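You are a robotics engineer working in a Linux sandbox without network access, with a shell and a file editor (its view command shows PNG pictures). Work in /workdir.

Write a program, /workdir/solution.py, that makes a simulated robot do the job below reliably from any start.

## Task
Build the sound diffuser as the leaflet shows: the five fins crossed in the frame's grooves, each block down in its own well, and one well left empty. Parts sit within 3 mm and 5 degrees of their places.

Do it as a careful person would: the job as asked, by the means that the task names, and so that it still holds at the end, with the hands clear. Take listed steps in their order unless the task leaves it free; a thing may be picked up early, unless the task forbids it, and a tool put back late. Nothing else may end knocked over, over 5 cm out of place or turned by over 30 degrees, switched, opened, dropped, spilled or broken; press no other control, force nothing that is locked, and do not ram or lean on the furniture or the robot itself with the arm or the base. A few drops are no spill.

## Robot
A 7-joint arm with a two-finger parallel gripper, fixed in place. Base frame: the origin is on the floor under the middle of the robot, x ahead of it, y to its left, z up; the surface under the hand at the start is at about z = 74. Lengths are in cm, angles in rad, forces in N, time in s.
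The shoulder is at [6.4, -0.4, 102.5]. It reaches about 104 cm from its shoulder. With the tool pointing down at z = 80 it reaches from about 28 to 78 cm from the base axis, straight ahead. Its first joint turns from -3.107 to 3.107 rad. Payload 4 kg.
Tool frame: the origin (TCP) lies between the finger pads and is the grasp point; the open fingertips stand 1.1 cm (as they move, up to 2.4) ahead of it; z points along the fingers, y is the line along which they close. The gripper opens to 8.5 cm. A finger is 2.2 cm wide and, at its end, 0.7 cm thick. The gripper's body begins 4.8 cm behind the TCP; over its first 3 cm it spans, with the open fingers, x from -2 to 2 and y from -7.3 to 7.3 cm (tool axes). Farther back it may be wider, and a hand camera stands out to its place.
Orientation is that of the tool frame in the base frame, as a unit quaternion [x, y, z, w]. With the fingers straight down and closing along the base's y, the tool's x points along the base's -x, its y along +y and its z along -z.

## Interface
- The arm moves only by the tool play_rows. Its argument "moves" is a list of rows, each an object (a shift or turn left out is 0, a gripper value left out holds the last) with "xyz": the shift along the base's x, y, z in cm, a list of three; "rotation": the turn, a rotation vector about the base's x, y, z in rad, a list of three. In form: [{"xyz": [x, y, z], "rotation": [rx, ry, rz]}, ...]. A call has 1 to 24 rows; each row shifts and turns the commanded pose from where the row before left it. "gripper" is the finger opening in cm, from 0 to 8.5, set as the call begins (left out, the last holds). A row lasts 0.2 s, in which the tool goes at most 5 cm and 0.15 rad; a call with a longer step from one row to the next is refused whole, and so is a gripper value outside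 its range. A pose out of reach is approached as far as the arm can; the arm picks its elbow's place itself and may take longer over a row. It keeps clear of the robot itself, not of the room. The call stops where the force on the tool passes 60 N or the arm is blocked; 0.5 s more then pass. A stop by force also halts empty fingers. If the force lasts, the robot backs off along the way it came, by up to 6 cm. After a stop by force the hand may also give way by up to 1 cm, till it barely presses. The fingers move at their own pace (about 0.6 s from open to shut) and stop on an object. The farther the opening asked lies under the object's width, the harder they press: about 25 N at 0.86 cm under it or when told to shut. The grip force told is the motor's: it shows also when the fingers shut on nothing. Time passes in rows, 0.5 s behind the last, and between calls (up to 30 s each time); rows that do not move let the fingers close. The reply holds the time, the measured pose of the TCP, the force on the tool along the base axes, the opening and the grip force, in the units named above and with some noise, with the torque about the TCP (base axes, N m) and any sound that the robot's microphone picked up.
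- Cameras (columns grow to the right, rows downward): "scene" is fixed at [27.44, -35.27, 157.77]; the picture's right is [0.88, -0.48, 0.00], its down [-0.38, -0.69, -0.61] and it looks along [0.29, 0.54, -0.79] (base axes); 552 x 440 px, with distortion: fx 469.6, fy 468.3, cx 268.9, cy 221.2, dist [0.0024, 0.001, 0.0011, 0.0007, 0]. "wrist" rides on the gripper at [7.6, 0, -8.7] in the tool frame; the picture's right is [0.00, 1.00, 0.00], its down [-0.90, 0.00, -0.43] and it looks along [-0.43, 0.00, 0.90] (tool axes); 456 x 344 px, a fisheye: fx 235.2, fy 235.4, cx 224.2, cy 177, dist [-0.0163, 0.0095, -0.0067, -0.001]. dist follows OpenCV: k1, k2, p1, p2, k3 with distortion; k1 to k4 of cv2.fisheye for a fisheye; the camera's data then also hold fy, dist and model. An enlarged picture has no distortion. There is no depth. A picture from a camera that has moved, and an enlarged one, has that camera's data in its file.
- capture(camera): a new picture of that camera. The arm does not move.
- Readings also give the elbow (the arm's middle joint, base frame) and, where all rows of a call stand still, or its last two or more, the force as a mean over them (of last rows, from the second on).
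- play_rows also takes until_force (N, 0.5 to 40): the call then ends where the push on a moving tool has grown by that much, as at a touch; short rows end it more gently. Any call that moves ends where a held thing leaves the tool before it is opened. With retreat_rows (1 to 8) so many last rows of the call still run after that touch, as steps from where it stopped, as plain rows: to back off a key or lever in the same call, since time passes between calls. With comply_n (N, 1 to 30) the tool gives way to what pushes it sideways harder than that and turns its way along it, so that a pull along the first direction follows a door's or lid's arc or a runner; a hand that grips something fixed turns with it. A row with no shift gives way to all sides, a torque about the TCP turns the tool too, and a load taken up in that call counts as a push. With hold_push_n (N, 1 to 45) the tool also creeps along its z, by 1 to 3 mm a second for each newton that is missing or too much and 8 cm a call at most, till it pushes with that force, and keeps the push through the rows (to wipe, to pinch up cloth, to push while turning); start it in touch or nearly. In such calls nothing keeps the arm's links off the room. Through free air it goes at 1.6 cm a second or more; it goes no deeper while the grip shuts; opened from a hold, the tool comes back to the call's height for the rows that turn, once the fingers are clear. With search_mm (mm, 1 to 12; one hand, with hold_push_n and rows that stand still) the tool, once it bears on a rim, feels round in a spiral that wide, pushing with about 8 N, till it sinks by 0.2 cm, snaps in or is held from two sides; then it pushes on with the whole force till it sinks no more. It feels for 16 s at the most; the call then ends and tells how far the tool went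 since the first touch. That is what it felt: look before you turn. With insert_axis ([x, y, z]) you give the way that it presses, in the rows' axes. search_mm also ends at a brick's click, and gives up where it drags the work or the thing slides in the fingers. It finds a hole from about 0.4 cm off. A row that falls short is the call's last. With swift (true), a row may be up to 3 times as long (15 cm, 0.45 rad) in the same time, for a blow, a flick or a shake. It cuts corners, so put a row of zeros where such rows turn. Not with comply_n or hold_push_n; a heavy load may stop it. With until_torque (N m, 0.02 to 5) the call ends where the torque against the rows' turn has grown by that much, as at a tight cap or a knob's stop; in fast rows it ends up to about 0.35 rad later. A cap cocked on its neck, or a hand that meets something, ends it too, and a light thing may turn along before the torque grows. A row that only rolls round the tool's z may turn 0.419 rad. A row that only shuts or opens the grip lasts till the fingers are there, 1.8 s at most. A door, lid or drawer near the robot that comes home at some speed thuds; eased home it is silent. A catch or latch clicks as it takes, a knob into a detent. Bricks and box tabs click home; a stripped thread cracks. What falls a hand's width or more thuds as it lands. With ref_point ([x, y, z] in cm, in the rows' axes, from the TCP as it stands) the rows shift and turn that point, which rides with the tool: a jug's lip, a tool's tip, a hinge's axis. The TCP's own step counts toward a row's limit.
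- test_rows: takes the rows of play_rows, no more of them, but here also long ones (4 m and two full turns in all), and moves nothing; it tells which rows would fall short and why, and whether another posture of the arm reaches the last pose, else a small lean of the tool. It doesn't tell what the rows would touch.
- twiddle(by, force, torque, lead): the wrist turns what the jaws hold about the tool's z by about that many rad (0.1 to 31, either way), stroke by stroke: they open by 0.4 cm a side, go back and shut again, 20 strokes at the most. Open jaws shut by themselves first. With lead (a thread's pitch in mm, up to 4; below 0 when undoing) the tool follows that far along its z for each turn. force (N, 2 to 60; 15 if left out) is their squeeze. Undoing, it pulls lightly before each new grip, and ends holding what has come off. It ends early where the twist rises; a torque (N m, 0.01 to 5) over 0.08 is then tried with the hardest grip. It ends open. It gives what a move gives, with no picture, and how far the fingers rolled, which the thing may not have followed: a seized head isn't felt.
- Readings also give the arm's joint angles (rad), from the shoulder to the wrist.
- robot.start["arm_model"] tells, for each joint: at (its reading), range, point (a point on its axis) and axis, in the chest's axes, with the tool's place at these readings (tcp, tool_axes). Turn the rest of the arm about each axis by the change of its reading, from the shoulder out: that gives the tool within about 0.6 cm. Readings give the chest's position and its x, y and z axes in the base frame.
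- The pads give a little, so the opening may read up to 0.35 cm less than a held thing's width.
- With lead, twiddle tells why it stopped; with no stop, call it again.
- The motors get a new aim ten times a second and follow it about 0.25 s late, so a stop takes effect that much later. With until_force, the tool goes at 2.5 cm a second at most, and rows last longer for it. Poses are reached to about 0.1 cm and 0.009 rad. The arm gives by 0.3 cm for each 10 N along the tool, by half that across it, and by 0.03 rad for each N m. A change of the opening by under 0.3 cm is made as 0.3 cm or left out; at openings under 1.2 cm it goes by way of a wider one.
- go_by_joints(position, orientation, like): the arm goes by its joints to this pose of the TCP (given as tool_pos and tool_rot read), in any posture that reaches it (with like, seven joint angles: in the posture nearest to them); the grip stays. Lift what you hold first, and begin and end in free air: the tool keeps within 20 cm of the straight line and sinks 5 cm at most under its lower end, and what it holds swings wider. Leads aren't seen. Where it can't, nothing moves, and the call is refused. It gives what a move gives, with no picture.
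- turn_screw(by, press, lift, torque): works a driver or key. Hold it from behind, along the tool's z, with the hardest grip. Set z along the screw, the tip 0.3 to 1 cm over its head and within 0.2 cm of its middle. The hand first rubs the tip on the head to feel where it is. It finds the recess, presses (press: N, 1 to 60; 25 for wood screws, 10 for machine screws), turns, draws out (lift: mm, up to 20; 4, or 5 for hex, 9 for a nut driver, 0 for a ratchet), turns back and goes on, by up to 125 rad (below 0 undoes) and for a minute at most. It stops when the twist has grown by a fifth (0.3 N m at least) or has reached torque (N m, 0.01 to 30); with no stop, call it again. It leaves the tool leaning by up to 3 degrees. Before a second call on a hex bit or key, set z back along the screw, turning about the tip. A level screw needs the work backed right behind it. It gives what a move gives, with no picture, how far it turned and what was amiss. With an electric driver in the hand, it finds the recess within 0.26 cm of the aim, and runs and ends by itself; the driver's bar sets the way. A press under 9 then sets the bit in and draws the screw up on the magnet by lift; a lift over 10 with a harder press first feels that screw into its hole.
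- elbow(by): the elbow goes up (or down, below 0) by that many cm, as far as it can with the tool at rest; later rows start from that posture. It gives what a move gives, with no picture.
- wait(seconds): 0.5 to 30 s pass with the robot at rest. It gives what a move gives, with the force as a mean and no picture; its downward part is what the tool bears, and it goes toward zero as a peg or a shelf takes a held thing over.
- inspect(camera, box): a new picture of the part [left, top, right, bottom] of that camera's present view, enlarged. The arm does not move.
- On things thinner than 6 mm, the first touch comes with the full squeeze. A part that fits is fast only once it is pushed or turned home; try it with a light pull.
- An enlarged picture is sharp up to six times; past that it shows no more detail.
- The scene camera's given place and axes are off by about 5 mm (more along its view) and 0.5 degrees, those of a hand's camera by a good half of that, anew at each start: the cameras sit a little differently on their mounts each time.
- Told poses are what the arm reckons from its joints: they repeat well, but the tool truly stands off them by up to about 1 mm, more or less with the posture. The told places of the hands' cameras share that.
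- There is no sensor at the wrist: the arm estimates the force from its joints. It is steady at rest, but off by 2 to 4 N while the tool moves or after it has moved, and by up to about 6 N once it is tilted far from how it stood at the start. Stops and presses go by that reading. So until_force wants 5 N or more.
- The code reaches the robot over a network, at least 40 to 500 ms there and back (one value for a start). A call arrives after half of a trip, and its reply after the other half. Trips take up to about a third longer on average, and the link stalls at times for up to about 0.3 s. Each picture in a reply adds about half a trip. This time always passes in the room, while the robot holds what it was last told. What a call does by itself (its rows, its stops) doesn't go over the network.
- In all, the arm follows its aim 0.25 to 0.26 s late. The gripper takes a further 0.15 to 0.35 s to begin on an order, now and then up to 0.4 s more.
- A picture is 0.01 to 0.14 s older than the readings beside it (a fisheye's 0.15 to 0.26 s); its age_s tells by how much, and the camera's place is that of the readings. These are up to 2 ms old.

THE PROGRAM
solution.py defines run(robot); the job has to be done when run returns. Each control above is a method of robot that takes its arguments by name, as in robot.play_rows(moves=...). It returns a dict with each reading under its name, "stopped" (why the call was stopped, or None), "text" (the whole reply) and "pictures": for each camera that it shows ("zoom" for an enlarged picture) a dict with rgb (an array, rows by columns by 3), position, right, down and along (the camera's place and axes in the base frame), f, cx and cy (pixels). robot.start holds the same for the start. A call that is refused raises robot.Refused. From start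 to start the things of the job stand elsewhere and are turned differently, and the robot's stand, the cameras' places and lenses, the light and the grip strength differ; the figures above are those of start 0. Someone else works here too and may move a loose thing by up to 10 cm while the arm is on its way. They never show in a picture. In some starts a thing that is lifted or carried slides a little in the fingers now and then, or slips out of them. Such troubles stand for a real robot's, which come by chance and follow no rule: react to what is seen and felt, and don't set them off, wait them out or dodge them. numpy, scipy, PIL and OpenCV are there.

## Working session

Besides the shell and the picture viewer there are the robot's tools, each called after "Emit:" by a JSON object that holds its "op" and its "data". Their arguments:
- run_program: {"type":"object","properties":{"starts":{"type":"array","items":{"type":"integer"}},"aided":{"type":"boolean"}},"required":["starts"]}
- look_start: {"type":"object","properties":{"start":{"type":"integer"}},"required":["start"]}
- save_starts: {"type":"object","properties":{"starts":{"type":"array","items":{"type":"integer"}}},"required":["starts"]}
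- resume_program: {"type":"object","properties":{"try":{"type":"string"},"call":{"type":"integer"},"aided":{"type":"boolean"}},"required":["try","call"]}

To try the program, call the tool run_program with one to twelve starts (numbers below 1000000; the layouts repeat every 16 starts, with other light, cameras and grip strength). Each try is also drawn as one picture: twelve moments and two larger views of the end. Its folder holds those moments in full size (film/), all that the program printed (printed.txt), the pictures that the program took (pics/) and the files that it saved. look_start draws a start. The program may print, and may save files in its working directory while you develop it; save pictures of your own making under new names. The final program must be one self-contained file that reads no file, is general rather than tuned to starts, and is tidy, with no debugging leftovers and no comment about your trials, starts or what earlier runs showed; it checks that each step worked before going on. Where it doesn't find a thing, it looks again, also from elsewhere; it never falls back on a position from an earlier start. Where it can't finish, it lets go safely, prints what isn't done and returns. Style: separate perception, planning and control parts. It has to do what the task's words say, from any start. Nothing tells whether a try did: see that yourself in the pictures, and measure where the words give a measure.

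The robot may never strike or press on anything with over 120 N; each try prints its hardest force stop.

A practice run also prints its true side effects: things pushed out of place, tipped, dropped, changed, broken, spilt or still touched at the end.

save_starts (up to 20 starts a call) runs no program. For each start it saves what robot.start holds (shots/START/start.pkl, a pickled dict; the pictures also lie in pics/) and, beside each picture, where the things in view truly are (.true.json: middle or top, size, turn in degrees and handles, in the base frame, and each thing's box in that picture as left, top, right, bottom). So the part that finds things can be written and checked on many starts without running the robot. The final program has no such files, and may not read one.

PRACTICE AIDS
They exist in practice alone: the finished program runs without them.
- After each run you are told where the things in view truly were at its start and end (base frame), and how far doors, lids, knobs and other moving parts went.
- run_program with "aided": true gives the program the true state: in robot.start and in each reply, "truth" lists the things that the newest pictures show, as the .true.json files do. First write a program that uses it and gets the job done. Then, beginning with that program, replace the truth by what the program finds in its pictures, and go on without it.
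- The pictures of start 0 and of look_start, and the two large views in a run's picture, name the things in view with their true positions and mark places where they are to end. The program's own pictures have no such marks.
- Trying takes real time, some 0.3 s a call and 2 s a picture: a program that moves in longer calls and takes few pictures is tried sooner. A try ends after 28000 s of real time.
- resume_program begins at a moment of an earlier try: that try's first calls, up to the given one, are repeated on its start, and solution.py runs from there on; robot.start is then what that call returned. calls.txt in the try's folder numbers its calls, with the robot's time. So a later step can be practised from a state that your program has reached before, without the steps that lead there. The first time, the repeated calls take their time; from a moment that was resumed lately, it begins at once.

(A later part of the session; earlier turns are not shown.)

```bash
cd /workdir; cat src/p5_planning.py
```

```text
# ======================================================================================================
# Planning: reach, routes and viewpoints
# ======================================================================================================

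DOWN = np.diag([1.0, -1.0, -1.0])
LONGEST_SPAN = 72.2             # from the shoulder to the wrist


@dataclass
class Room:
    """What is known to stand on the table."""
    frame: np.ndarray
    leaflet: np.ndarray = None
    loose: list = field(default_factory=list)
    placed: dict = field(default_factory=dict)      # the part in each slot that is done
    clips: list = field(default_factory=list)
    clutter: list = field(default_factory=list)     # boxes that are only known roughly
    bare_spots: list = field(default_factory=list)

    def parts(self, but=None):
        return [part.box for part in [*self.loose, *self.placed.values()] if part is not but]

    def walls(self):
        return [box.moved(self.frame) for box in WALLS]

    def solids(self, but=None):
        leaflet = [] if self.leaflet is None else [LEAFLET.hull.grown(0.5).moved(self.leaflet)]
        level = [box.moved(self.frame) for box in (TABLE, BOARD, FLOOR)]
        return level + self.walls() + leaflet + self.clips + self.parts(but)


def hand_rotation(fingers, yaw):
    """The hand with its fingers along a direction, and its camera toward yaw once it is swung upright."""
    return turn(swing(-Z, unit(fingers))) @ turn(yaw * Z) @ DOWN


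def hand_yaw(tool):
    return heading(turn(swing(tool[:3, 2], -Z)) @ tool[:3, 0])


def wrist(tool):
    return tool[:3, 3] - HAND_LENGTH * tool[:3, 2]


def bearing(point):
    return heading(point - SHOULDER)


def strain(tool, slack=0.0):
    """How awkward a pose is for the arm with its elbow up: 0 at ease, infinite out of reach."""
    span = np.linalg.norm(wrist(tool) - SHOULDER)
    if not 29 < span <= LONGEST_SPAN:
        return np.inf
    along = (wrist(tool) - SHOULDER) / span
    side = unit(np.cross(Z, along))
    droop = np.arccos((FOREARM ** 2 + span ** 2 - UPPER_ARM ** 2) / (2 * FOREARM * span))
    forearm = turn(droop * side) @ along
    kink = swing(forearm, tool[:3, 2])
    bend = np.linalg.norm(kink)
    hinge = kink / bend if bend > 0.5 else turn(kink) @ side        # a nearly straight wrist may hinge any way
    twist, roll = np.arccos(np.clip([hinge @ side, -hinge @ tool[:3, 1]], -1, 1))
    if twist > 1.9 + 5 * slack or bend > 1.88 + slack or roll > 2.8 + slack:
        return np.inf
    return float(ramp(span, 69, 75) + ramp(twist, 0.8, 3) + 2 * ramp(bend, 0.7, 0.4) + ramp(roll, 2.0, 3.5))


def drawn_in(tool):
    """The pose, moved toward the base as far as the arm's length demands."""
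    out = wrist(tool) - SHOULDER
    level = np.sqrt(max((LONGEST_SPAN - 0.01) ** 2 - out[2] ** 2, 0))
    return shifted(tool, -max(0, np.hypot(*out[:2]) - level) * unit(out * [1, 1, 0]))


def steps(start, end, length, angle):
    """Poses from start to end; the hand turns the way round that keeps the last joint off its stops."""
    bearings = [bearing(wrist(tool)) for tool in (start, end)]
    yaw = hand_yaw(start)
    roll = wrap(hand_yaw(end) - bearings[1]) - wrap(yaw - bearings[0]) + wrap(bearings[1] - bearings[0])
    ends = [swing(-Z, tool[:3, 2]) for tool in (start, end)]
    way, tilt = end[:3, 3] - start[:3, 3], ends[1] - ends[0]
    count = int(np.ceil(max(np.linalg.norm(way) / length, (abs(roll) + np.linalg.norm(tilt)) / angle, 1)))
    return [pose(start[:3, 3] + share * way, turn(ends[0] + share * tilt) @ turn((yaw + share * roll) * Z) @ DOWN)
            for share in np.arange(1, count + 1) / count]


def home_pose(azimuth):
    return pose(SHOULDER + [44 * np.cos(azimuth), 44 * np.sin(azimuth), 2], hand_rotation(-Z, azimuth))


def plan_route(start, end, boxes, room, but=None):
    """The lowest way up, across and down on which the boxes (hand and load) keep clear, as three lists of poses."""
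    def column(tool, height):
        top = shifted(tool, (height - tool[2, 3]) * Z)
        return [tool, *map(drawn_in, steps(tool, top, 2.0, 1.0))]

    solids, lowest = room.solids(but), max(start[2, 3], end[2, 3])
    at_ends = np.minimum(gaps(boxes, solids, [start, end]) - 0.1, 0.25)
    home = home_pose(bearing((start[:3, 3] + end[:3, 3]) / 2))
    for bearable, stops, height in itertools.product((1.5, 9), ([], [home]), lowest + np.arange(0, 26, 2)):
        up, down = column(start, height), column(end, height)[::-1]
        corners = [up[-1], *(shifted(stop, (height - stop[2, 3]) * Z) for stop in stops), down[0]]
        across = [drawn_in(tool) for a, b in zip(corners, corners[1:]) for tool in steps(a, b, 3.0, 0.13)]
        if (gaps(boxes, solids + room.clutter, [up[-1], *across]).min() > 1.4
                and gaps(boxes, solids, up).min() > at_ends[0] and gaps(boxes, solids, down).min() > at_ends[1]
                and max(strain(tool, 0.14) for tool in across + down) < bearable):
            return up[1:], across, down[1:]
    raise Trouble("no clear way for the hand")


def plan_view(eye, target, yaw, room):
    """A hand pose that looks at the target from about the eye, with the camera as near to yaw as may be."""
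    inward, options = unit((SHOULDER - eye) * [1, 1, 0] + 15 * Z), []
    for back, steeper, roll in itertools.product(range(-4, 25, 4), (0, 0.35, 0.7), np.radians(np.arange(-180, 180, 20))):
        place = eye + back * inward
        rotation = hand_rotation((target - place) * [1 - steeper, 1 - steeper, 1], yaw + roll) @ turn(0.14 * Y)
        tool = pose(place - rotation @ CAMERA_ON_HAND[:3, 3], rotation)
        if strain(tool) < 0.7:
            options.append((strain(tool) + 0.4 * abs(roll) + 0.08 * abs(back) + steeper, tool))
    for _, tool in sorted(options, key=lambda option: option[0]):
        if gaps(hand_boxes(FULL_OPENING), room.solids() + room.clutter, [tool])[0] > 2:
            return tool
    return None


# ======================================================================================================
# Planning: grasps and moves
# ======================================================================================================

@dataclass(frozen=True)
class Slot:
    """A place in the frame: the n-th fin of a kind, or the well (row, column) of a block."""
    kind: str
    index: tuple

    def nominal(self):
        if self.kind == "long":
            return pose([middles(ROWS - 1)[self.index[0]], 0, -DEPTH / 2], turn(np.pi / 2 * Z))
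        if self.kind == "short":
            return pose([0, middles(COLUMNS - 1)[self.index[0]], -DEPTH / 2])
        return pose([middles(ROWS)[self.index[0]], middles(COLUMNS)[self.index[1]], BLOCK_LENGTH[self.kind] / 2 - DEPTH])

    def __str__(self):
        return f"{self.kind} {'fin' if self.kind in FIN_LENGTH else 'block'} {self.index}"


def slots_in_order(plan):
    fins = [Slot(kind, (n,)) for kind in FIN_LENGTH for n in range(STOCK[kind])]
    return fins + [Slot(colour, well) for colour in BLOCK_LENGTH for well in sorted(plan) if plan[well] == colour]


def symmetries(kind, flips):
    """The turns that leave a part looking the same, with or without those that turn a block end over end."""
    if kind in FIN_LENGTH:
        return [pose(), spun(np.pi * Z)]
    return [spun(flip * np.pi * X) @ spun(n * np.pi / 2 * Z) for flip in range(1 + flips) for n in range(4)]


def misplacement(part, slot, frame):
    """How far the farthest corner of a part is from where it belongs in the slot."""
    corners, goal = part.shape.hull.corners(), frame @ slot.nominal()
    return min(np.linalg.norm(carry(part.pose @ same, corners) - carry(goal, corners), axis=1).max()
               for same in symmetries(part.kind, True))


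@dataclass
class Grasp:
    tool: np.ndarray            # the hand's pose as seen from the part
    width: float                # of the part between the pads
    cost: float
    margin: float = 0.15        # the least gap that the hand may keep to other things

    @staticmethod
    def by_tip(tip, rotation, width, *rest):
        return Grasp(pose(tip - fingertip(width) * rotation[:, 2], rotation), width, *rest)


def grasps_of(kind):
    """Blocks are held near their top, fins by their faces from above or, if they lie flat, by their long edges."""
    if kind in BLOCK_LENGTH:
        return [Grasp.by_tip([0.8 * np.sin(pitch), 0, BLOCK_LENGTH[kind] / 2 - depth], turn(-pitch * Y) @ DOWN, BLOCK_WIDTH,
                             0.8 * abs(pitch) + 0.35 * abs(depth - 2.8))
                for pitch in np.radians(np.arange(-90, 91, 7.5)) for depth in (1.2, 1.6, 2.1, 2.7, 3.3)]
    half = FIN_LENGTH[kind] / 2
    faces = [Grasp.by_tip([along, 0, DEPTH / 2 - 1.7], turn(-pitch * Y) @ DOWN, FIN_THICKNESS, 1.5 * abs(pitch) + 0.2 * abs(along))
             for pitch in np.radians([0, -10, 10, -20, 20, -30, 30, -40, 40]) for along in np.arange(-13, 14) * 0.45]
    edges = [Grasp.by_tip([along, side * (FIN_THICKNESS / 2 - 0.05), 0], np.column_stack([X * way, -side * way * Z, side * Y]),
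                          DEPTH, 1 + 0.2 * abs(along), -0.15)
             for side in (-1, 1) for way in (-1, 1) for along in np.arange(-4, 5) * half / 6]
    return faces + edges


@dataclass
class Move:
    """One carry of a part from where it is to a slot or to a resting place."""
    part: Part
    grasp: Grasp
    origin: np.ndarray          # the part's present pose, in the one of its like turns that the grasp refers to
    goal: np.ndarray
    opening: float              # of the fingers as they come down
    cost: float
    slot: Slot = None


def tool_costs(tools, grasp, opening, ways, room, part):
    """The cost of each hand pose: its strain, and how near things come as the hand leaves it by the given ways."""
    def awkward(tool):
        worst = strain(tool) if tool[2, 2] < 0.1 else np.inf
        if np.isfinite(worst):
            worst = max(worst, strain(shifted(tool, 1.5 * Z)), strain(drawn_in(shifted(tool, 12 * Z)), 0.1) - 0.5)
        return worst + 0.5 * lean(tool[:3, 2]) ** 2

    costs = np.array([awkward(tool) for tool in tools])
    fit = np.flatnonzero(np.isfinite(costs))
    if len(fit):
        swept = [tools[n] for n in fit] + [way(tools[n]) for way in ways for n in fit]
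        hard, soft = (gaps(hand_boxes(opening), things, swept, 1.0).reshape(-1, len(fit)).min(0)
                      for things in (room.solids(part), room.clutter))
        costs[fit] += np.where(hard < grasp.margin, np.inf, 2 * np.maximum(0.6 - hard, 0)) + 0.7 * np.maximum(0.5 - soft, 0)
    return costs


UPWARD = [lambda tool, by=by: shifted(tool, by * Z) for by in (2.5, 5)]
BACKWARD = [lambda tool, by=by: tool @ pose(-by * Z) for by in (2.5, 5)]


def plan_move(part, goals, goal_cost, room):
    """The cheapest carry of a part to one of the goals, or None; goal_cost(goal, hand pose) adds to the cost."""
    best, origins = None, [part.pose @ same for same in symmetries(part.kind, True)]
    for grasp in sorted(grasps_of(part.kind), key=lambda grasp: grasp.cost):
        if best and grasp.cost >= best.cost:
            break
        openings = grasp.width + np.array([1.8, 1.0])
        picks = np.array([tool_costs([origin @ grasp.tool for origin in origins], grasp, opening, BACKWARD + UPWARD[:1], room, part)
                          for opening in openings]) + [[0], [0.4]]
        if grasp.cost + picks.min() >= (best.cost if best else np.inf):
            continue
        puts = np.array([goal_cost(goal, goal @ grasp.tool) for goal in goals], float)
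        fit = np.flatnonzero(np.isfinite(puts))
        puts[fit] += tool_costs([goals[n] @ grasp.tool for n in fit], grasp, grasp.width + 0.8, UPWARD, room, part)
        cost = grasp.cost + picks.min() + puts.min()
        if cost < (best.cost if best else np.inf):
            wide, origin = np.unravel_index(picks.argmin(), picks.shape)
            best = Move(part, grasp, origins[origin], goals[puts.argmin()], openings[wide], cost)
    return best


def plan_insertion(part, slot, room):
    """A carry straight into the slot, with the wrist camera in sight of the edge that goes in first."""
    def sight(goal, tool):
        if lean(tool[:3, 2]) > 0.72:
            return np.inf
        if part.kind in FIN_LENGTH:
            return 0.0
        eye = carry(shifted(tool, 3 * Z), CAMERA_ON_HAND[:3, 3])
        foot = carry(shifted(goal, 3 * Z), part.shape.hull.half * [1, 0, -1])
        if unit(eye - foot) @ goal[:3, 0] < 0.13:
            return np.inf
        return 0.5 * any(other.box.hides(eye, foot) for other in room.placed.values())

    move = plan_move(part, [room.frame @ slot.nominal() @ same for same in symmetries(part.kind, False)], sight, room)
    return move and replace(move, slot=slot)


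def plan_parking(part, room):
    """A carry that stands a block on a bare spot within easy reach or, failing that, lays it there."""
    things = room.parts(part) + room.clutter + [BOARD.grown(-3.0 * (X + Y)).moved(room.frame)]
    spots = [spot for spot in room.bare_spots if 36 < np.hypot(*(spot - SHOULDER)[:2]) < 62
             and np.linalg.norm((spot - part.pose[:3, 3])[:2]) > 5 and all(box.distance(spot) > 7 for box in things)]
    spots.sort(key=lambda spot: np.linalg.norm(spot - (part.pose[:3, 3] + room.frame[:3, 3]) / 2))
    upright = pose(BLOCK_LENGTH[part.kind] / 2 * Z)
    lying = [pose(BLOCK_WIDTH / 2 * Z, turn(side * np.pi / 2 * Y)) for side in (-1, 1)]
    for rests, spot in itertools.product(([upright], lying), spots[:12:4]):
        goals = [pose(spot, turn(yaw * Z)) @ rest for yaw in np.radians(np.arange(0, 360, 30)) for rest in rests]
        move = plan_move(part, goals, lambda goal, tool: 0.0, room)
        if move:
            return move
    return None


def plan_perch(fin, slot, room):
    """A carry that lays a flat fin on top of a standing block, from where it can be taken by its faces."""
    for block in sorted(room.loose, key=lambda block: -block.box.corners()[:, 2].max()):
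        if block.kind not in ("teal", "brown") or lean(block.pose[:3, 2]) > 0.02:
            continue
        top = block.pose[:3, 3] + (BLOCK_LENGTH[block.kind] + FIN_THICKNESS) / 2 * Z
        for yaw, side in itertools.product(np.radians(np.arange(0, 360, 22.5)), (-1, 1)):
            perch = pose(top, turn(yaw * Z) @ turn(side * np.pi / 2 * X))
            perched = Part(fin.kind, perch)
            after = replace(room, loose=[perched] + [other for other in room.loose if other is not fin])
            if gaps([perched.box.grown(X + Z)], room.parts(block))[0] > 0.3:
                move = plan_move(fin, [perch], lambda goal, tool: 0.0, room)
                if move and plan_insertion(perched, slot, after):
                    return move
    return None


def plan_next(slot, room):
    """The next carry toward filling a slot: straight in, by a resting place, or of a block that is in the way."""
    def cheapest(moves):
        return min(filter(None, moves), key=lambda move: move.cost, default=None)

    parts = [part for part in room.loose if part.kind == slot.kind]
    blocks = [part for part in room.loose if part.kind in BLOCK_LENGTH]
    if not parts:
        raise Trouble(f"found no part for the {slot}")
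    goal = SHAPES[slot.kind].hull.moved(room.frame @ slot.nominal())
    in_the_way = [block for block in blocks if block.kind != slot.kind and gaps([goal.grown(3 * Z - 0.3)], [block.box])[0] < 0]
    move = cheapest(plan_parking(block, room) for block in in_the_way)
    move = move or cheapest(plan_insertion(part, slot, room) for part in parts)
    if slot.kind in BLOCK_LENGTH:
        move = move or cheapest(plan_parking(part, room) for part in parts)
        helpers = [block for block in blocks if block.kind != slot.kind]
    else:
        move = move or cheapest(plan_perch(part, slot, room) for part in parts)
        helpers = [block for block in blocks if block.kind in ("teal", "brown")]
    for block in sorted(helpers, key=lambda block: min(apart(block.pose, part.pose)[0] for part in parts)):
        move = move or plan_parking(block, room)
    if not move:
        raise Trouble(f"found no way to take the part for the {slot}")
    return move


def centred(held, grasp):
    """A part's pose in the hand once the pads have closed on it, which centres it and turns its faces to theirs."""
    normal = held[:3, :3] @ grasp.tool[:3, 1]
    return pose(held[:3, 3] * [1, 0, 1], turn(swing(normal, Y)) @ held[:3, :3])


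def hover_height(slot, room):
    """How far over the rim a part must be to clear the blocks around its slot."""
    around = SHAPES[slot.kind].hull.moved(room.frame @ slot.nominal())
    tops = [part.box.corners()[:, 2].max() for part in room.placed.values() if gaps([around], [part.box])[0] < 2]
    return max(tops + [room.frame[2, 3]]) - room.frame[2, 3] + 1.0


def play_offset(slot, room):
    """How far the middle of a slot lies off its nominal place, given how the fins sit within their play."""
    def offset(kind, n):
        fin = Slot(kind, (n,))
        if fin not in room.placed:
            return np.zeros(3)
        return np.clip((inverse(room.frame) @ room.placed[fin].pose - fin.nominal())[:3, 3], -0.12, 0.12)

    if slot.kind == "long":
        return np.zeros(3)
    if slot.kind == "short":
        offsets = np.array([np.zeros(3), offset("long", 0), offset("long", 1)])
        return np.array([offsets[1:, 0].mean(), (offsets[:, 1].min() + offsets[:, 1].max()) / 2, 0])
    row, column = slot.index
    return ((offset("long", row - 1) + offset("long", row)) * X + (offset("short", column - 1) + offset("short", column)) * Y) / 2


RETRY_SHIFTS = 0.05 * np.array([0 * X, 0 * X, X + Y, -X - Y, X - Y, Y - X])
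```

```bash
cd /workdir; cat src/p6_control.py src/p7_job.py; cat dev/dbg.py dev/lib.py
```

```text
# ======================================================================================================
# Control
# ======================================================================================================

class Lost(Trouble):
    """The held part has left the fingers."""


class Arm:
    """Moves the hand, works the fingers and takes pictures."""

    def __init__(self, robot):
        self.robot = robot
        self.mounts = {"wrist": pose(), "scene": pose()}    # how each camera truly sits on its mount
        self.holding = None                                 # the width of what is in the fingers
        self._read(robot.start)
        self.aim = self.tool                                # where the rows played so far have sent the hand

    def _read(self, reply):
        self.tool = pose(reply["tool_pos"], Rotation.from_quat(reply["tool_rot"]).as_matrix())
        self.opening, self.joints = reply["opening"], np.array(reply["joint angles"])
        self.elbow, self.stopped = np.array(reply["elbow"]), reply["stopped"]
        self.force = np.array(reply["contact_force"])

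    def _play(self, path, **options):
        """Plays a path in as many calls as it takes, until one is stopped."""
        for first in range(0, len(path), 24):
            poses = [self.aim, *path[first:first + 24]]
            rows = [{"xyz": (b[:3, 3] - a[:3, 3]).tolist(), "rotation": turn_vector(b[:3, :3] @ a[:3, :3].T).tolist()}
                    for a, b in zip(poses, poses[1:])]
            self._read(self.robot.play_rows(moves=rows, **options))
            self.aim = poses[-1]
            if self.stopped:
                passed = [between(a, b, share) for a, b in zip(poses, poses[1:]) for share in np.linspace(0, 1, 21)]
                self.aim = min(passed, key=lambda tool: np.dot(apart(tool, self.tool), [1, 10]))
                note("      stopped:", self.stopped[:90], self.force, np.array(apart(self.aim, self.tool)))
            if np.dot(apart(self.aim, self.tool), [1, 10]) > 0.9:
                note("      off aim", np.array(apart(self.aim, self.tool)), self.joints)
                self.aim = self.tool
            if self.holding and self.opening < self.holding - min(0.5, 0.6 * self.holding):
                self.holding = None
                raise Lost("the part slipped out of the fingers")
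            if self.stopped:
                return

    def follow(self, *legs):
        """Follows lists of poses through free air, with a pause at the end of each."""
        path = []
        for leg in filter(None, legs):
            for tool in leg:
                path += steps(path[-1] if path else self.aim, tool, 4.0, 0.14)
            path += [leg[-1]]
        self._play(path)
        if self.stopped or (path and apart(self.tool, path[-1])[0] > 1.0):
            raise Trouble(f"the arm fell short: {self.stopped}")
        self.aim = between(self.aim, self.tool, 0.25)

    def feel(self, target, force, pace=0.5):
        """Moves slowly and stops at a touch. Tells whether it was stopped."""
        self._play(steps(self.aim, target, pace, 0.04), until_force=force)
        return bool(self.stopped)

    def settle(self, target, points):
        """Brings points of the hand exactly over their places; the joints stick, so it may take a few runs."""
        for _ in range(5):
            above = shifted(target, 0.5 * Z)
            self.follow(steps(self.aim, above, 0.6, 0.04), steps(above, target, 0.25, 0.04))
            miss = np.abs(carry(self.tool, points) - carry(target, points))[:, :2].max()
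            if miss < 0.035:
                break
        note("      settle", _ + 1, round(miss, 3))

    def search(self, push, width):
        """Lets the hand feel round in a spiral, pressing down, for the hole that the held part is to enter."""
        self._read(self.robot.play_rows(moves=[{"xyz": [0, 0, 0]}] * 3, hold_push_n=push, search_mm=width,
                                        insert_axis=[0, 0, -1]))
        self.aim = self.tool

    def open(self, opening):
        self.holding = None
        self._play([self.aim] * 2, gripper=float(opening))

    def shut(self, width):
        """Grips a thing of that width. Tells whether it is there."""
        self._play([self.aim] * 5, gripper=max(width - 1.0, 0.0))
        if abs(self.opening - width) < min(0.4, 0.6 * width):
            self.holding = width
        return bool(self.holding)

    def _by_joints(self, tool, like):
        try:
            self._read(self.robot.go_by_joints(position=tool[:3, 3].tolist(), like=like,
                                               orientation=Rotation.from_matrix(tool[:3, :3]).as_quat().tolist()))
        except self.robot.Refused:
            return False
        self.aim = self.tool
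        return True

    def go_home(self, azimuth):
        """From free air well over the table into the plain posture, with the elbow up and the wrist untwisted."""
        home = home_pose(azimuth)
        if self.joints[5] < 0:          # a wrist that is bent backward can only be unwound while it is straight
            straight = pose(wrist(home) - 6 * unit((home[:3, 3] - SHOULDER) * [1, 1, 0]), home[:3, :3] @ turn(1.25 * Y))
            straight = straight @ pose(HAND_LENGTH * Z)
            self.follow([straight])
            self._by_joints(straight @ pose(-HAND_LENGTH * Z) @ spun(-0.25 * Y) @ pose(HAND_LENGTH * Z), [-azimuth, 0.1, 0, 1.8, 0, 0.3, 0])
        if not self._by_joints(home, [-azimuth, 0.3, 0, 1.45, 0, 1.4, 0]):
            self.follow([home])

    def crooked(self):
        """Whether the posture has drifted from the plain one that the plans count on."""
        sideways = np.cross(Z, unit((wrist(self.tool) - SHOULDER) * [1, 1, 0])) @ (self.elbow - SHOULDER)
        return abs(sideways) > 9 or self.joints[5] < 0 or abs(self.joints[4]) > 2.2

    def _hiding(self, camera):
        """The boxes of the robot that may hide things from a camera."""
        hand = [box.grown(np.array([0.25, 0.05, 0.25])).moved(self.tool) for box in hand_boxes(self.opening)]
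        if camera == "wrist":
            return hand[:1 - len(HAND_BODY)]
        joints = [SHOULDER - 30 * Z, SHOULDER, self.elbow, wrist(self.tool)]
        return hand + [limb(a, b, 6.0) for a, b in zip(joints, joints[1:])]

    def look(self, camera, points=None):
        """A view of all that the camera sees, or enlarged around some points."""
        if points is None:
            picture = self.robot.capture(camera=camera)["pictures"][camera]
        else:
            whole = dict(self.robot.start["pictures"][camera])
            if camera == "wrist":
                right, down, along, position = (self.tool @ CAMERA_ON_HAND)[:3].T
                whole.update(right=right, down=down, along=along, position=position)
            view, border = View(whole, self.mounts[camera]), np.array([70, 0] if camera == "wrist" else [0, 0])
            pixels = view.project(points)
            low = np.clip(pixels.min(0) - 5, border, view.size - border - 30)
            high = np.clip(pixels.max(0) + 5, low + 30, view.size - border)
            picture = self.robot.inspect(camera=camera, box=[int(v) for v in (*low, *high)])["pictures"]["zoom"]
        return View(picture, self.mounts[camera], self._hiding(camera))


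# ======================================================================================================
# The job
# ======================================================================================================

# Where the wrist camera looks from and to, as seen from the frame; in calibration, with its turn about the sight line
CALIBRATION_VIEWS = [((6, 0, 22), 0), ((0, 9, 22), 1.5), ((-7, 4, 22), 2.3), ((0, -9, 22), -1.5), ((-8, -8, 19), -2.3)]
SURVEY_VIEWS = [((3, -8, 28), (0, -20, 0), 0.9), ((2, -34, 26), (-4, -22, 0), -0.3), ((-20, -26, 27), (-14, -22, 0), -1.3),
                ((-16, -8, 32), (-16, -2, 0), -1.5), ((6, 8, 30), (8, 22, 0), -1.5), ((-22, 14, 28), (-20, 24, 0), -1.5),
                ((-6, 24, 34), (-16, 24, 0), 0), ((12, 26, 32), (16, 32, 0), 0), ((0, 46, 30), (8, 32, 0), 1.0),
                ((-24, 42, 28), (-18, 28, 0), 0.8)]


class Job:
    def __init__(self, robot):
        self.arm = Arm(robot)
        self.room = None
        self.palettes = {}
        self.slots = []
        self.load = None            # the part in the fingers, with its pose as seen from the hand

    # ---- getting about

    def travel(self, target):
        """Goes to a pose by a clear route, with whatever the hand holds."""
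        boxes = hand_boxes(self.arm.opening) + ([self.load.box] if self.load else [])
        self.arm.follow(*plan_route(self.arm.aim, target, boxes, self.room))

    def straighten(self):
        azimuth = bearing(self.room.frame[:3, 3])
        self.travel(home_pose(azimuth))
        self.arm.go_home(azimuth)

    def view_from(self, eye, target, yaw=None):
        """Takes the wrist camera to a viewpoint. Tells whether there was one within reach."""
        tool = plan_view(eye, target, hand_yaw(self.arm.aim) if yaw is None else yaw, self.room)
        if tool is not None:
            self.travel(tool)
        return tool is not None

    def glance(self, camera):
        return self.palettes[camera].mark(self.arm.look(camera))

    # ---- finding things

    def locate_frame(self):
        """Finds the frame roughly: in the scene picture, or else from the hand over several parts of the table."""
        fit = find_frame(self.arm.look("scene"))
        for azimuth in (0, 0.5, -0.5, 1.0, -1.0):
            if fit.score > 0.45:
                self.arm.go_home(bearing(fit.pose[:3, 3]))
                return fit.pose
            self.arm.go_home(azimuth)
            self.arm.follow([self.arm.aim @ spun(0.5 * Y)])
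            fit = max((find_frame(self.arm.look(camera)) for camera in ("scene", "wrist")), key=lambda fit: fit.score)
        raise Trouble("did not find the frame")

    def calibrate(self):
        """Finds the frame exactly, and by it the true places of both cameras."""
        arm, frame = self.arm, self.locate_frame()
        self.room = room = Room(frame, clutter=[Box.between([-45, -60, -5], [35, 60, 8.5]).moved(frame),
                                                Box.between([20, -30, -5], [40, 30, 22]).moved(frame)])
        self.view_from(carry(frame, [-4, 0, 27]), frame[:3, 3])
        room.frame = find_frame(arm.look("wrist")).pose
        room.clutter[0] = Box.between([-45, -60, -5], [35, 60, 6.5]).moved(frame)
        views, outline = [], carry(room.frame, FRAME.hull.grown(0.5).corners())
        for eye, yaw in CALIBRATION_VIEWS:
            if self.view_from(carry(room.frame, eye), room.frame[:3, 3], bearing(room.frame[:3, 3]) + yaw):
                views.append(arm.look("wrist", outline))
        arm.mounts["wrist"], room.frame, score = calibrate_mount(views, room.frame)
        note("frame", room.frame[:3, 3], round(score, 2), len(views), "mount", arm.mounts["wrist"][:3, 3])
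        if score < 0.5:
            raise Trouble("could not measure the frame")
        for azimuth in (0.7, -0.7, 0):
            self.travel(home_pose(bearing(room.frame[:3, 3]) + azimuth))
            view = arm.look("scene", carry(room.frame, FRAME.hull.grown(4).corners()))
            fit = find_frame(view)
            fit = fit_pose(FRAME, [view], fit.pose, [1, 1, 1, 0.01, 0.01, 0.02], 0.5)
            note("scene", fit.pose[:3, 3] - room.frame[:3, 3], round(fit.score, 2), fit.count)
            if fit.score > 0.55 and apart(fit.pose, room.frame)[0] < 5:
                arm.mounts["scene"] = inverse(view.camera) @ room.frame @ inverse(fit.pose) @ view.camera
                break

    def read_leaflet(self):
        """Finds the leaflet and reads from it which block goes where."""
        room = self.room
        for side in (-14, -5, -22, 4):
            self.view_from(carry(room.frame, [4, side, 30]), carry(room.frame, [10, side + 4, 0]), heading(-room.frame[:3, 1]))
            views = {camera: self.arm.look(camera) for camera in ("wrist", "scene")}
            self.palettes = {camera: Palette([view], room.frame) for camera, view in views.items()}
            fit = find_leaflet(list(views.values()), room.frame)
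            plans = [read_plan(views[camera], self.palettes[camera], fit.pose) for camera in views]
            note("leaflet", carry(inverse(room.frame), fit.pose[:3, 3]), round(fit.score, 2), [bool(plan) for plan in plans])
            plans = [plan for plan in plans if plan]
            if fit.score > 0.45 and plans and plans[0] == plans[-1]:
                room.leaflet, room.clutter = fit.pose, room.clutter[:1]
                self.slots = slots_in_order(plans[0])
                return
        raise Trouble("could not read the leaflet")

    def survey(self, offset=(0, 0, 0)):
        """Looks over the whole table for the parts that are not in yet."""
        room, arm = self.room, self.arm
        room.clutter = [Box.between([-45, -60, -5], [35, 60, 8.5]).moved(room.frame)]
        arm.open(FULL_OPENING)
        views = [arm.look("wrist") for eye, target, yaw in SURVEY_VIEWS
                 if self.view_from(carry(room.frame, np.add(eye, offset)), carry(room.frame, target),
                                   bearing(carry(room.frame, eye)) + yaw)]
        self.palettes["wrist"] = Palette(views, room.frame)
        views = [self.palettes["wrist"].mark(view) for view in views] + [self.glance("scene")]
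        known = room.walls() + [part.box for part in room.placed.values()]
        wanted = Counter(slot.kind for slot in self.slots if slot not in room.placed)
        volume = Volume(views, room.frame, known)
        blocks = find_blocks(volume, views, {kind: wanted[kind] for kind in BLOCK_LENGTH}, known)
        for block in blocks:
            volume.forget(block.box.grown(1.0), ["dark"])
        fins = find_fins(volume, views, {kind: wanted[kind] for kind in FIN_LENGTH}, known + [block.box for block in blocks])
        room.loose = [levelled(part) for part in blocks + fins]
        room.clutter, room.bare_spots = find_clutter(volume, blocks), find_bare_spots(views, room.frame)
        keep("survey", views, room)
        return len(room.loose) == wanted.total()

    def check_parts(self, views):
        """Brings the loose parts' poses up to date. Raises Trouble if one that is in plain view has gone."""
        room = self.room
        for part in room.loose:
            again = refit(part, views, room.walls() + room.parts(part))
            if again.score is not None and again.score < min(0.3, 0.55 * part.score):
                note("    gone?", part.kind, part.pose[:3, 3], again.score, part.score)
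                raise Trouble(f"a {part.kind} part is not where it was")
            if again.score is not None and again.score > 0.4:
                part.pose = levelled(again).pose

    # ---- handling parts

    def pick(self, move):
        """Takes hold of a part, after a close look at it, and lifts it."""
        arm, room, part, grasp = self.arm, self.room, move.part, move.grasp
        same = inverse(part.pose) @ move.origin
        over = drawn_in(move.origin @ grasp.tool @ pose(-5 * Z))
        arm.open(move.opening)
        self.travel(over)
        views = [self.glance("wrist"), self.glance("scene")]
        close = refit(part, views, room.walls() + room.parts(part))
        note("    close", close.score, np.array(apart(close.pose, part.pose)))
        self.check_parts(views)
        target = part.pose @ same @ grasp.tool
        arm.follow([drawn_in(target @ pose(-4 * Z))])
        if grasp.margin < 0:
            arm.feel(target @ pose(0.4 * Z), 5, 0.3)
            arm.feel(arm.aim @ pose((fingertip(move.opening) - fingertip(grasp.width) - 0.2) * Z), 20)
        elif arm.feel(target, 10):
            raise Trouble("the fingers met something on the way down")
        if not arm.shut(grasp.width):
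            raise Trouble(f"the fingers did not close on the part ({arm.opening})")
        held = inverse(arm.tool) @ part.pose @ same
        self.load = Part(part.kind, centred(held, grasp))
        room.loose.remove(part)
        if arm.feel(drawn_in(shifted(arm.aim, 2 * Z)), 15) or (
                gaps([self.load.box.moved(arm.tool)], room.walls())[0] < 0.5 and arm.feel(drawn_in(shifted(arm.aim, 2 * Z)), 15)):
            raise Trouble("the part does not come up")

    def let_go(self, width):
        """Opens the fingers and draws them up and away. Gives the part as it was left."""
        left = Part(self.load.kind, self.arm.tool @ self.load.pose)
        self.arm.open(width + 0.8)
        self.load = None
        self.arm.feel(drawn_in(shifted(self.arm.aim, 4 * Z)), 15)
        return left

    def gauge(self, frame=None):
        """Measures the held part anew. Given about where the frame is, gives it as the wrist camera has it from here."""
        arm, room, load = self.arm, self.room, self.load
        box, others = load.box.moved(arm.tool), room.parts()
        points = box.grown(0.4).skin(2.0)
        views = [arm.look("wrist", points)]
        if frame is not None:
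            points = np.concatenate([points, carry(frame, FRAME.hull.skin(4.0))])
            views += [arm.look("wrist", points), arm.look("scene", points)]
            frame, trusted = align_on_frame(views[1], views[2], frame, room.frame, others + [box])
            views = views[:2 + trusted]
        else:
            views.append(arm.look("scene", points))
        fit = fit_held(load, arm.tool, views, others + room.walls(), frame is not None)
        keep("gauge", views, (load, arm.tool, frame, fit.pose, others))
        change = inverse(load.pose) @ inverse(arm.tool) @ fit.pose
        note("    held", change[:3, 3], turn_vector(change[:3, :3]) * 1000, round(fit.score, 2), fit.count, len(views))
        if fit.score < 0.3:
            raise Trouble("the part is not to be seen in the fingers")
        load.pose = inverse(arm.tool) @ fit.pose
        return frame

    def set_down(self, move):
        """Stands or lays the held part on a resting place."""
        arm = self.arm
        self.travel(shifted(move.goal, 2 * Z) @ inverse(self.load.pose))
        self.gauge()
        arm.follow([shifted(move.goal, 1.2 * Z) @ inverse(self.load.pose)])
        if not arm.feel(shifted(arm.aim, -2.2 * Z), 6, 0.3):
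            raise Trouble("found nothing to set the part on")
        arm.feel(shifted(arm.aim, 0.15 * Z), 20)
        left = self.let_go(move.grasp.width + 0.4)
        self.room.loose.append(levelled(left))

    def insert(self, move):
        """Puts the held part into its slot, measuring it against the frame before each attempt."""
        arm, room, load, slot = self.arm, self.room, self.load, move.slot
        seat = shifted(inverse(room.frame) @ move.goal, play_offset(slot, room))
        foot = load.shape.hull.corners()[::2]

        def tool_at(depth):
            return frame @ shifted(seat, (DEPTH - depth) * Z) @ inverse(load.pose)

        def depths():
            return -carry(inverse(frame) @ arm.tool @ load.pose, foot)[:, 2]

        frame, clear = room.frame, hover_height(slot, room)
        self.travel(drawn_in(tool_at(-clear)))
        frame = self.gauge(frame)
        for attempt in range(6):
            arm.follow([drawn_in(tool_at(depths().max().clip(max=-0.6)))])
            if arm.feel(tool_at(-0.5), 8):
                note("    met something above the rim", depths())
            elif attempt or clear > 1.2 or slot.kind in FIN_LENGTH:
                frame = self.gauge(frame)
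            arm.settle(shifted(tool_at(-0.35), RETRY_SHIFTS[attempt]), carry(load.pose, foot))
            start = arm.aim
            for depth in (0.6, 1.9) if slot.kind == "short" else (0.6,) if slot.kind == "long" else ():
                stopped = arm.feel(shifted(start, -(depth + 0.35) * Z), 8, 0.2)
                frame = self.gauge(frame)
                note("    stage", depth, depths())
                if stopped or depths().min() < depth - 0.25:
                    break
            else:
                arm.feel(shifted(start, -(DEPTH + 0.9) * Z), 8, 0.25)
                note("    down", attempt, depths(), arm.force)
                if slot.kind in BLOCK_LENGTH and attempt and depths().max() < 0.5:
                    arm.search(10, 4)
                    note("    search", depths(), arm.force)
                if depths().max() > DEPTH - 0.3:
                    arm.feel(shifted(arm.aim, 0.15 * Z), 20)
                    self.let_go(move.grasp.width)
                    return
            arm.feel(shifted(arm.aim, (depths().max() + 0.8) * Z), 25)
            frame = self.gauge(frame)
        raise Trouble(f"the {slot} does not go in")

    def confirm(self, slot):
        """Looks whether a part sits in its slot, and notes how it sits."""
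        arm, room = self.arm, self.room
        part = Part(slot.kind, room.frame @ slot.nominal())
        room.placed[slot] = part
        try:
            arm.follow([drawn_in(shifted(arm.aim, 3 * Z))])
            arm.open(FULL_OPENING)
            points = np.concatenate([part.box.corners(), carry(room.frame, FRAME.hull.skin(4.0))])
            views = [arm.look("wrist", points), arm.look("scene", points)]
            frame, trusted = align_on_frame(*views, room.frame, room.frame, room.parts())
            fit = fit_pose(part.shape, views[:1 + trusted], frame @ slot.nominal(), [0.15, 0.15, 0.3, 0.02, 0.02, 0.02], 0.4,
                           room.walls() + room.parts(part))
            keep("confirm", views, (slot, frame, fit.pose))
            part.pose = room.frame @ inverse(frame) @ fit.pose
            note("    sits", fit.values[:3], fit.values[3:] * 1000, round(fit.score, 2), fit.count, trusted)
            if fit.score < 0.35 or misplacement(part, slot, room.frame) > 0.35:
                raise Trouble(f"the {slot} does not sit right")
        except Trouble:
            del room.placed[slot]
            raise

    def recover(self):
        """After a mishap: puts down what the hand holds, draws back and looks at everything again."""
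        arm = self.arm
        if arm.holding:
            self.put_down()
        self.load = None
        arm.open(min(arm.opening + 0.6, FULL_OPENING))
        arm.feel(drawn_in(shifted(arm.aim, 10 * Z)), 20)
        self.straighten()
        self.survey()

    def put_down(self):
        """Lowers the held part until it bears on something, and lets go."""
        self.arm.feel(shifted(self.arm.aim, -30 * Z), 6)
        self.let_go(self.arm.holding)

    def fill(self, slot):
        """Does one step of the leaflet."""
        for attempt in range(8):
            try:
                while slot not in self.room.placed:
                    if self.arm.crooked():
                        note("  crooked", self.arm.joints)
                        self.straighten()
                    move = plan_next(slot, self.room)
                    note(slot, move.part.kind, move.part.pose[:3, 3], "pitch", round(np.degrees(np.arcsin(move.grasp.tool[0, 2]))),
                         "cost", round(move.cost, 1), "" if move.slot else "PARK")
                    self.pick(move)
                    if move.slot:
                        self.insert(move)
                        self.confirm(slot)
                    else:
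                        self.set_down(move)
                return
            except Trouble as trouble:
                print(f"{slot}: {trouble}")
                self.recover()
        raise Trouble(f"gave up on the {slot}")

    def build(self):
        self.calibrate()
        self.read_leaflet()
        self.survey()
        for slot in self.slots:
            self.fill(slot)
        self.straighten()


def run(robot):
    Job(robot).build()


import pickle, time, traceback, copy, os
np.set_printoptions(precision=2, suppress=True, linewidth=220)
_LOG, _NOTES, _CALLS = [], [], []
def note(*a): _NOTES.append(' '.join(str(x) for x in a))
def _pack(v): return dict({k: x for k, x in v.__dict__.items() if k not in ('likeness', 'clear', 'rgb', 'hand')}, rgb=v.rgb.astype(np.uint8), hand=[(b.pose, b.half) for b in v.hand])
def _plain(x):
    if isinstance(x, (Part, Box, Slot, Room)): return ('@', type(x).__name__, _plain(dict(x.__dict__)))
    if isinstance(x, dict): return {(_plain(k) if not isinstance(k, Slot) else (k.kind, k.index)): _plain(v) for k, v in x.items()}
    if isinstance(x, (list, tuple)): return [_plain(v) for v in x]
    return copy.deepcopy(x)
_R = []
def keep(tag, views, extra):
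    _LOG.append((tag, [_pack(v) for v in views], _plain(extra), _R[0].truth, len(_NOTES)))
    if tag == 'survey':
        note('survey', len(views), len(extra.loose), 'clutter', len(extra.clutter), 'spots', len(extra.bare_spots))
        for p in extra.loose: note('   ', p.kind, p.pose[:3, 3], round(np.degrees(np.arccos(np.clip(p.pose[2, 2], -1, 1)))), round(p.score, 2))
class _Spy:
    def __init__(s, r): s.r, s.n, s.truth, s.start, s.Refused = r, 0, None, r.start, r.Refused
    def __getattr__(s, name):
        def call(**k):
            out = getattr(s.r, name)(**k); s.n += 1
            if out.get('truth'): s.truth = out['truth']
            t = out.get('text', '')
            if 'joint angles' in out: _CALLS.append((s.n, name, len(k.get('moves', [])), out['tool_pos'], out['tool_rot'], out['joint angles'], out['elbow'], out['contact_force'], out['opening'], out['stopped'], len(_NOTES), out['torque']))
            for w in ('thud', 'click', 'heard', 'sound'):
                if w in t.lower(): note('      SOUND', [l for l in t.split('\n') if w in l.lower()][0][:150]); break
            if 'search_mm' in k: note('      ', t[:300].replace('\n', ' '))
            return out
        return call
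_run = run
_print = print
def print(*a): note('!!', *a, '[call %d]' % _R[0].n); _print(*a)
def run(robot):
    _R.append(_Spy(robot)); t = time.time()
    try: _run(_R[0])
    except Exception: note(traceback.format_exc()); _print(traceback.format_exc()[-500:])
    note('calls', _R[0].n, 'time', round(time.time() - t), 'cpu', round(time.process_time()))
    open('notes.txt', 'w').write('\n'.join(_NOTES) + '\n')
    pickle.dump(_CALLS, open('calls.pkl', 'wb'))
    pickle.dump(_LOG, open('log.pkl', 'wb'))
import glob,pickle,os,time
_src=''.join(open(f).read() for f in sorted(glob.glob('/workdir/src/p*.py')))
open('/workdir/dev/_all.py','w').write(_src)
exec(compile(_src,'/workdir/dev/_all.py','exec'))
np.set_printoptions(precision=3,suppress=True,linewidth=200)
def draw(view,shape,T,im=None,scale=2,col=(0,255,0),blockers=()):
    if im is None: im=cv2.resize(view.rgb[...,::-1].astype(np.uint8),None,fx=scale,fy=scale,interpolation=cv2.INTER_CUBIC)
    s=EdgeSearch(view,shape,T,0.1,blockers)
    if s.count:
        s.match(T,0.045)
        for p,m in zip(view.project(s.start),s.merit):
            q=(p+.5)*scale-.5
            cv2.circle(im,(int(q[0]*16),int(q[1]*16)),16,col if m>.25 else (0,0,255),-1,cv2.LINE_AA,4)
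    return im
def wire(view,box,im,scale=2,col=(255,0,255)):
    c=box.corners()
    for i in range(8):
        for j in (1,2,4):
            if not i&j:
                p=((view.project(np.linspace(c[i],c[i|j],6))+.5)*scale-.5)
                cv2.polylines(im,[(p*16).astype(np.int32)],False,col,1,cv2.LINE_AA,4)
    return im
def big(view,scale=2): return cv2.resize(view.rgb[...,::-1].astype(np.uint8),None,fx=scale,fy=scale,interpolation=cv2.INTER_CUBIC)
def sheet(ims,cols,name='a'):
    h=max(i.shape[0] for i in ims); w=max(i.shape[1] for i in ims)
    out=np.zeros((h*((len(ims)+cols-1)//cols),w*cols,3),np.uint8)
    for k,i in enumerate(ims): out[k//cols*h:k//cols*h+i.shape[0],k%cols*w:k%cols*w+i.shape[1]]=i if i.ndim==3 else i[...,None]
    cv2.imwrite(f'/workdir/pics/{name}.png',out)
SURVEYS=sorted(glob.glob('/workdir/runs/00[56]_*/log.pkl'))
def load(f):
    L=pickle.load(open(f,'rb'))
    fins=[t['centre'] for t in L[0][3] if 'fin' in t['name']]
    return L,pose([max(f[0] for f in fins)-9,fins[0][1]+24,78.1])
def truth_blocks(L):
    d={}
    for t,p,r,tr in L:
        for x in tr or []:
            if 'block' in x['name']: d[(x['name'],tuple(np.round(x['centre'],0)))]=x
    return list(d.values())
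def calib(L,F):
    return calibrate_mount([WV(p,None,8.5) for t,p,r,tr in L if t=='frame'],shifted(F,.15*Z))[:2]

def WV(p,mount,opening):
    told=View(p).camera; tool=told@inverse(CAMERA_ON_HAND)
    return View(p,mount,[b.grown(.2).moved(tool) for b in finger_boxes(round(opening,1))+HAND_BODY[:1]])
def _un(x):
    if isinstance(x,tuple) and len(x)==3 and x[0]=='@':
        cls=globals()[x[1]]; d={k:_un(v) for k,v in x[2].items()}
        if cls is Room: d['placed']={Slot(k[0],tuple(k[1])):v for k,v in d['placed'].items()}
        if cls is Slot: d['index']=tuple(d['index'])
        return cls(**d)
    if isinstance(x,dict): return {k:_un(v) for k,v in x.items()}
    if isinstance(x,list): return [_un(v) for v in x]
    return x
def _view(d):
    v=View.__new__(View); v.__dict__.update(d); v.rgb=v.rgb.astype(np.float32); v.hand=[Box(*b) for b in v.hand]; v.likeness={}; return v
def rundir(k): return sorted(glob.glob(f'/workdir/runs/{k}'))[-1]
def log(k,tag=None): return [(t,[_view(d) for d in vs],_un(e),tr,n) for t,vs,e,tr,n in pickle.load(open(rundir(k)+'/log.pkl','rb')) if tag in (None,t)]
def calls(k): return pickle.load(open(rundir(k)+'/calls.pkl','rb'))
def note(*a): pass
def keep(*a): pass
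COL={'teal':(255,255,0),'orange':(0,140,255),'brown':(255,0,255),'cream':(255,255,255),'dark':(0,160,0)}
def lk(v): return np.clip(sum(v.likeness[k][...,None]*np.array(c) for k,c in COL.items())*v.clear[...,None]+40*(1-v.clear[...,None]),0,255).astype(np.uint8)
```

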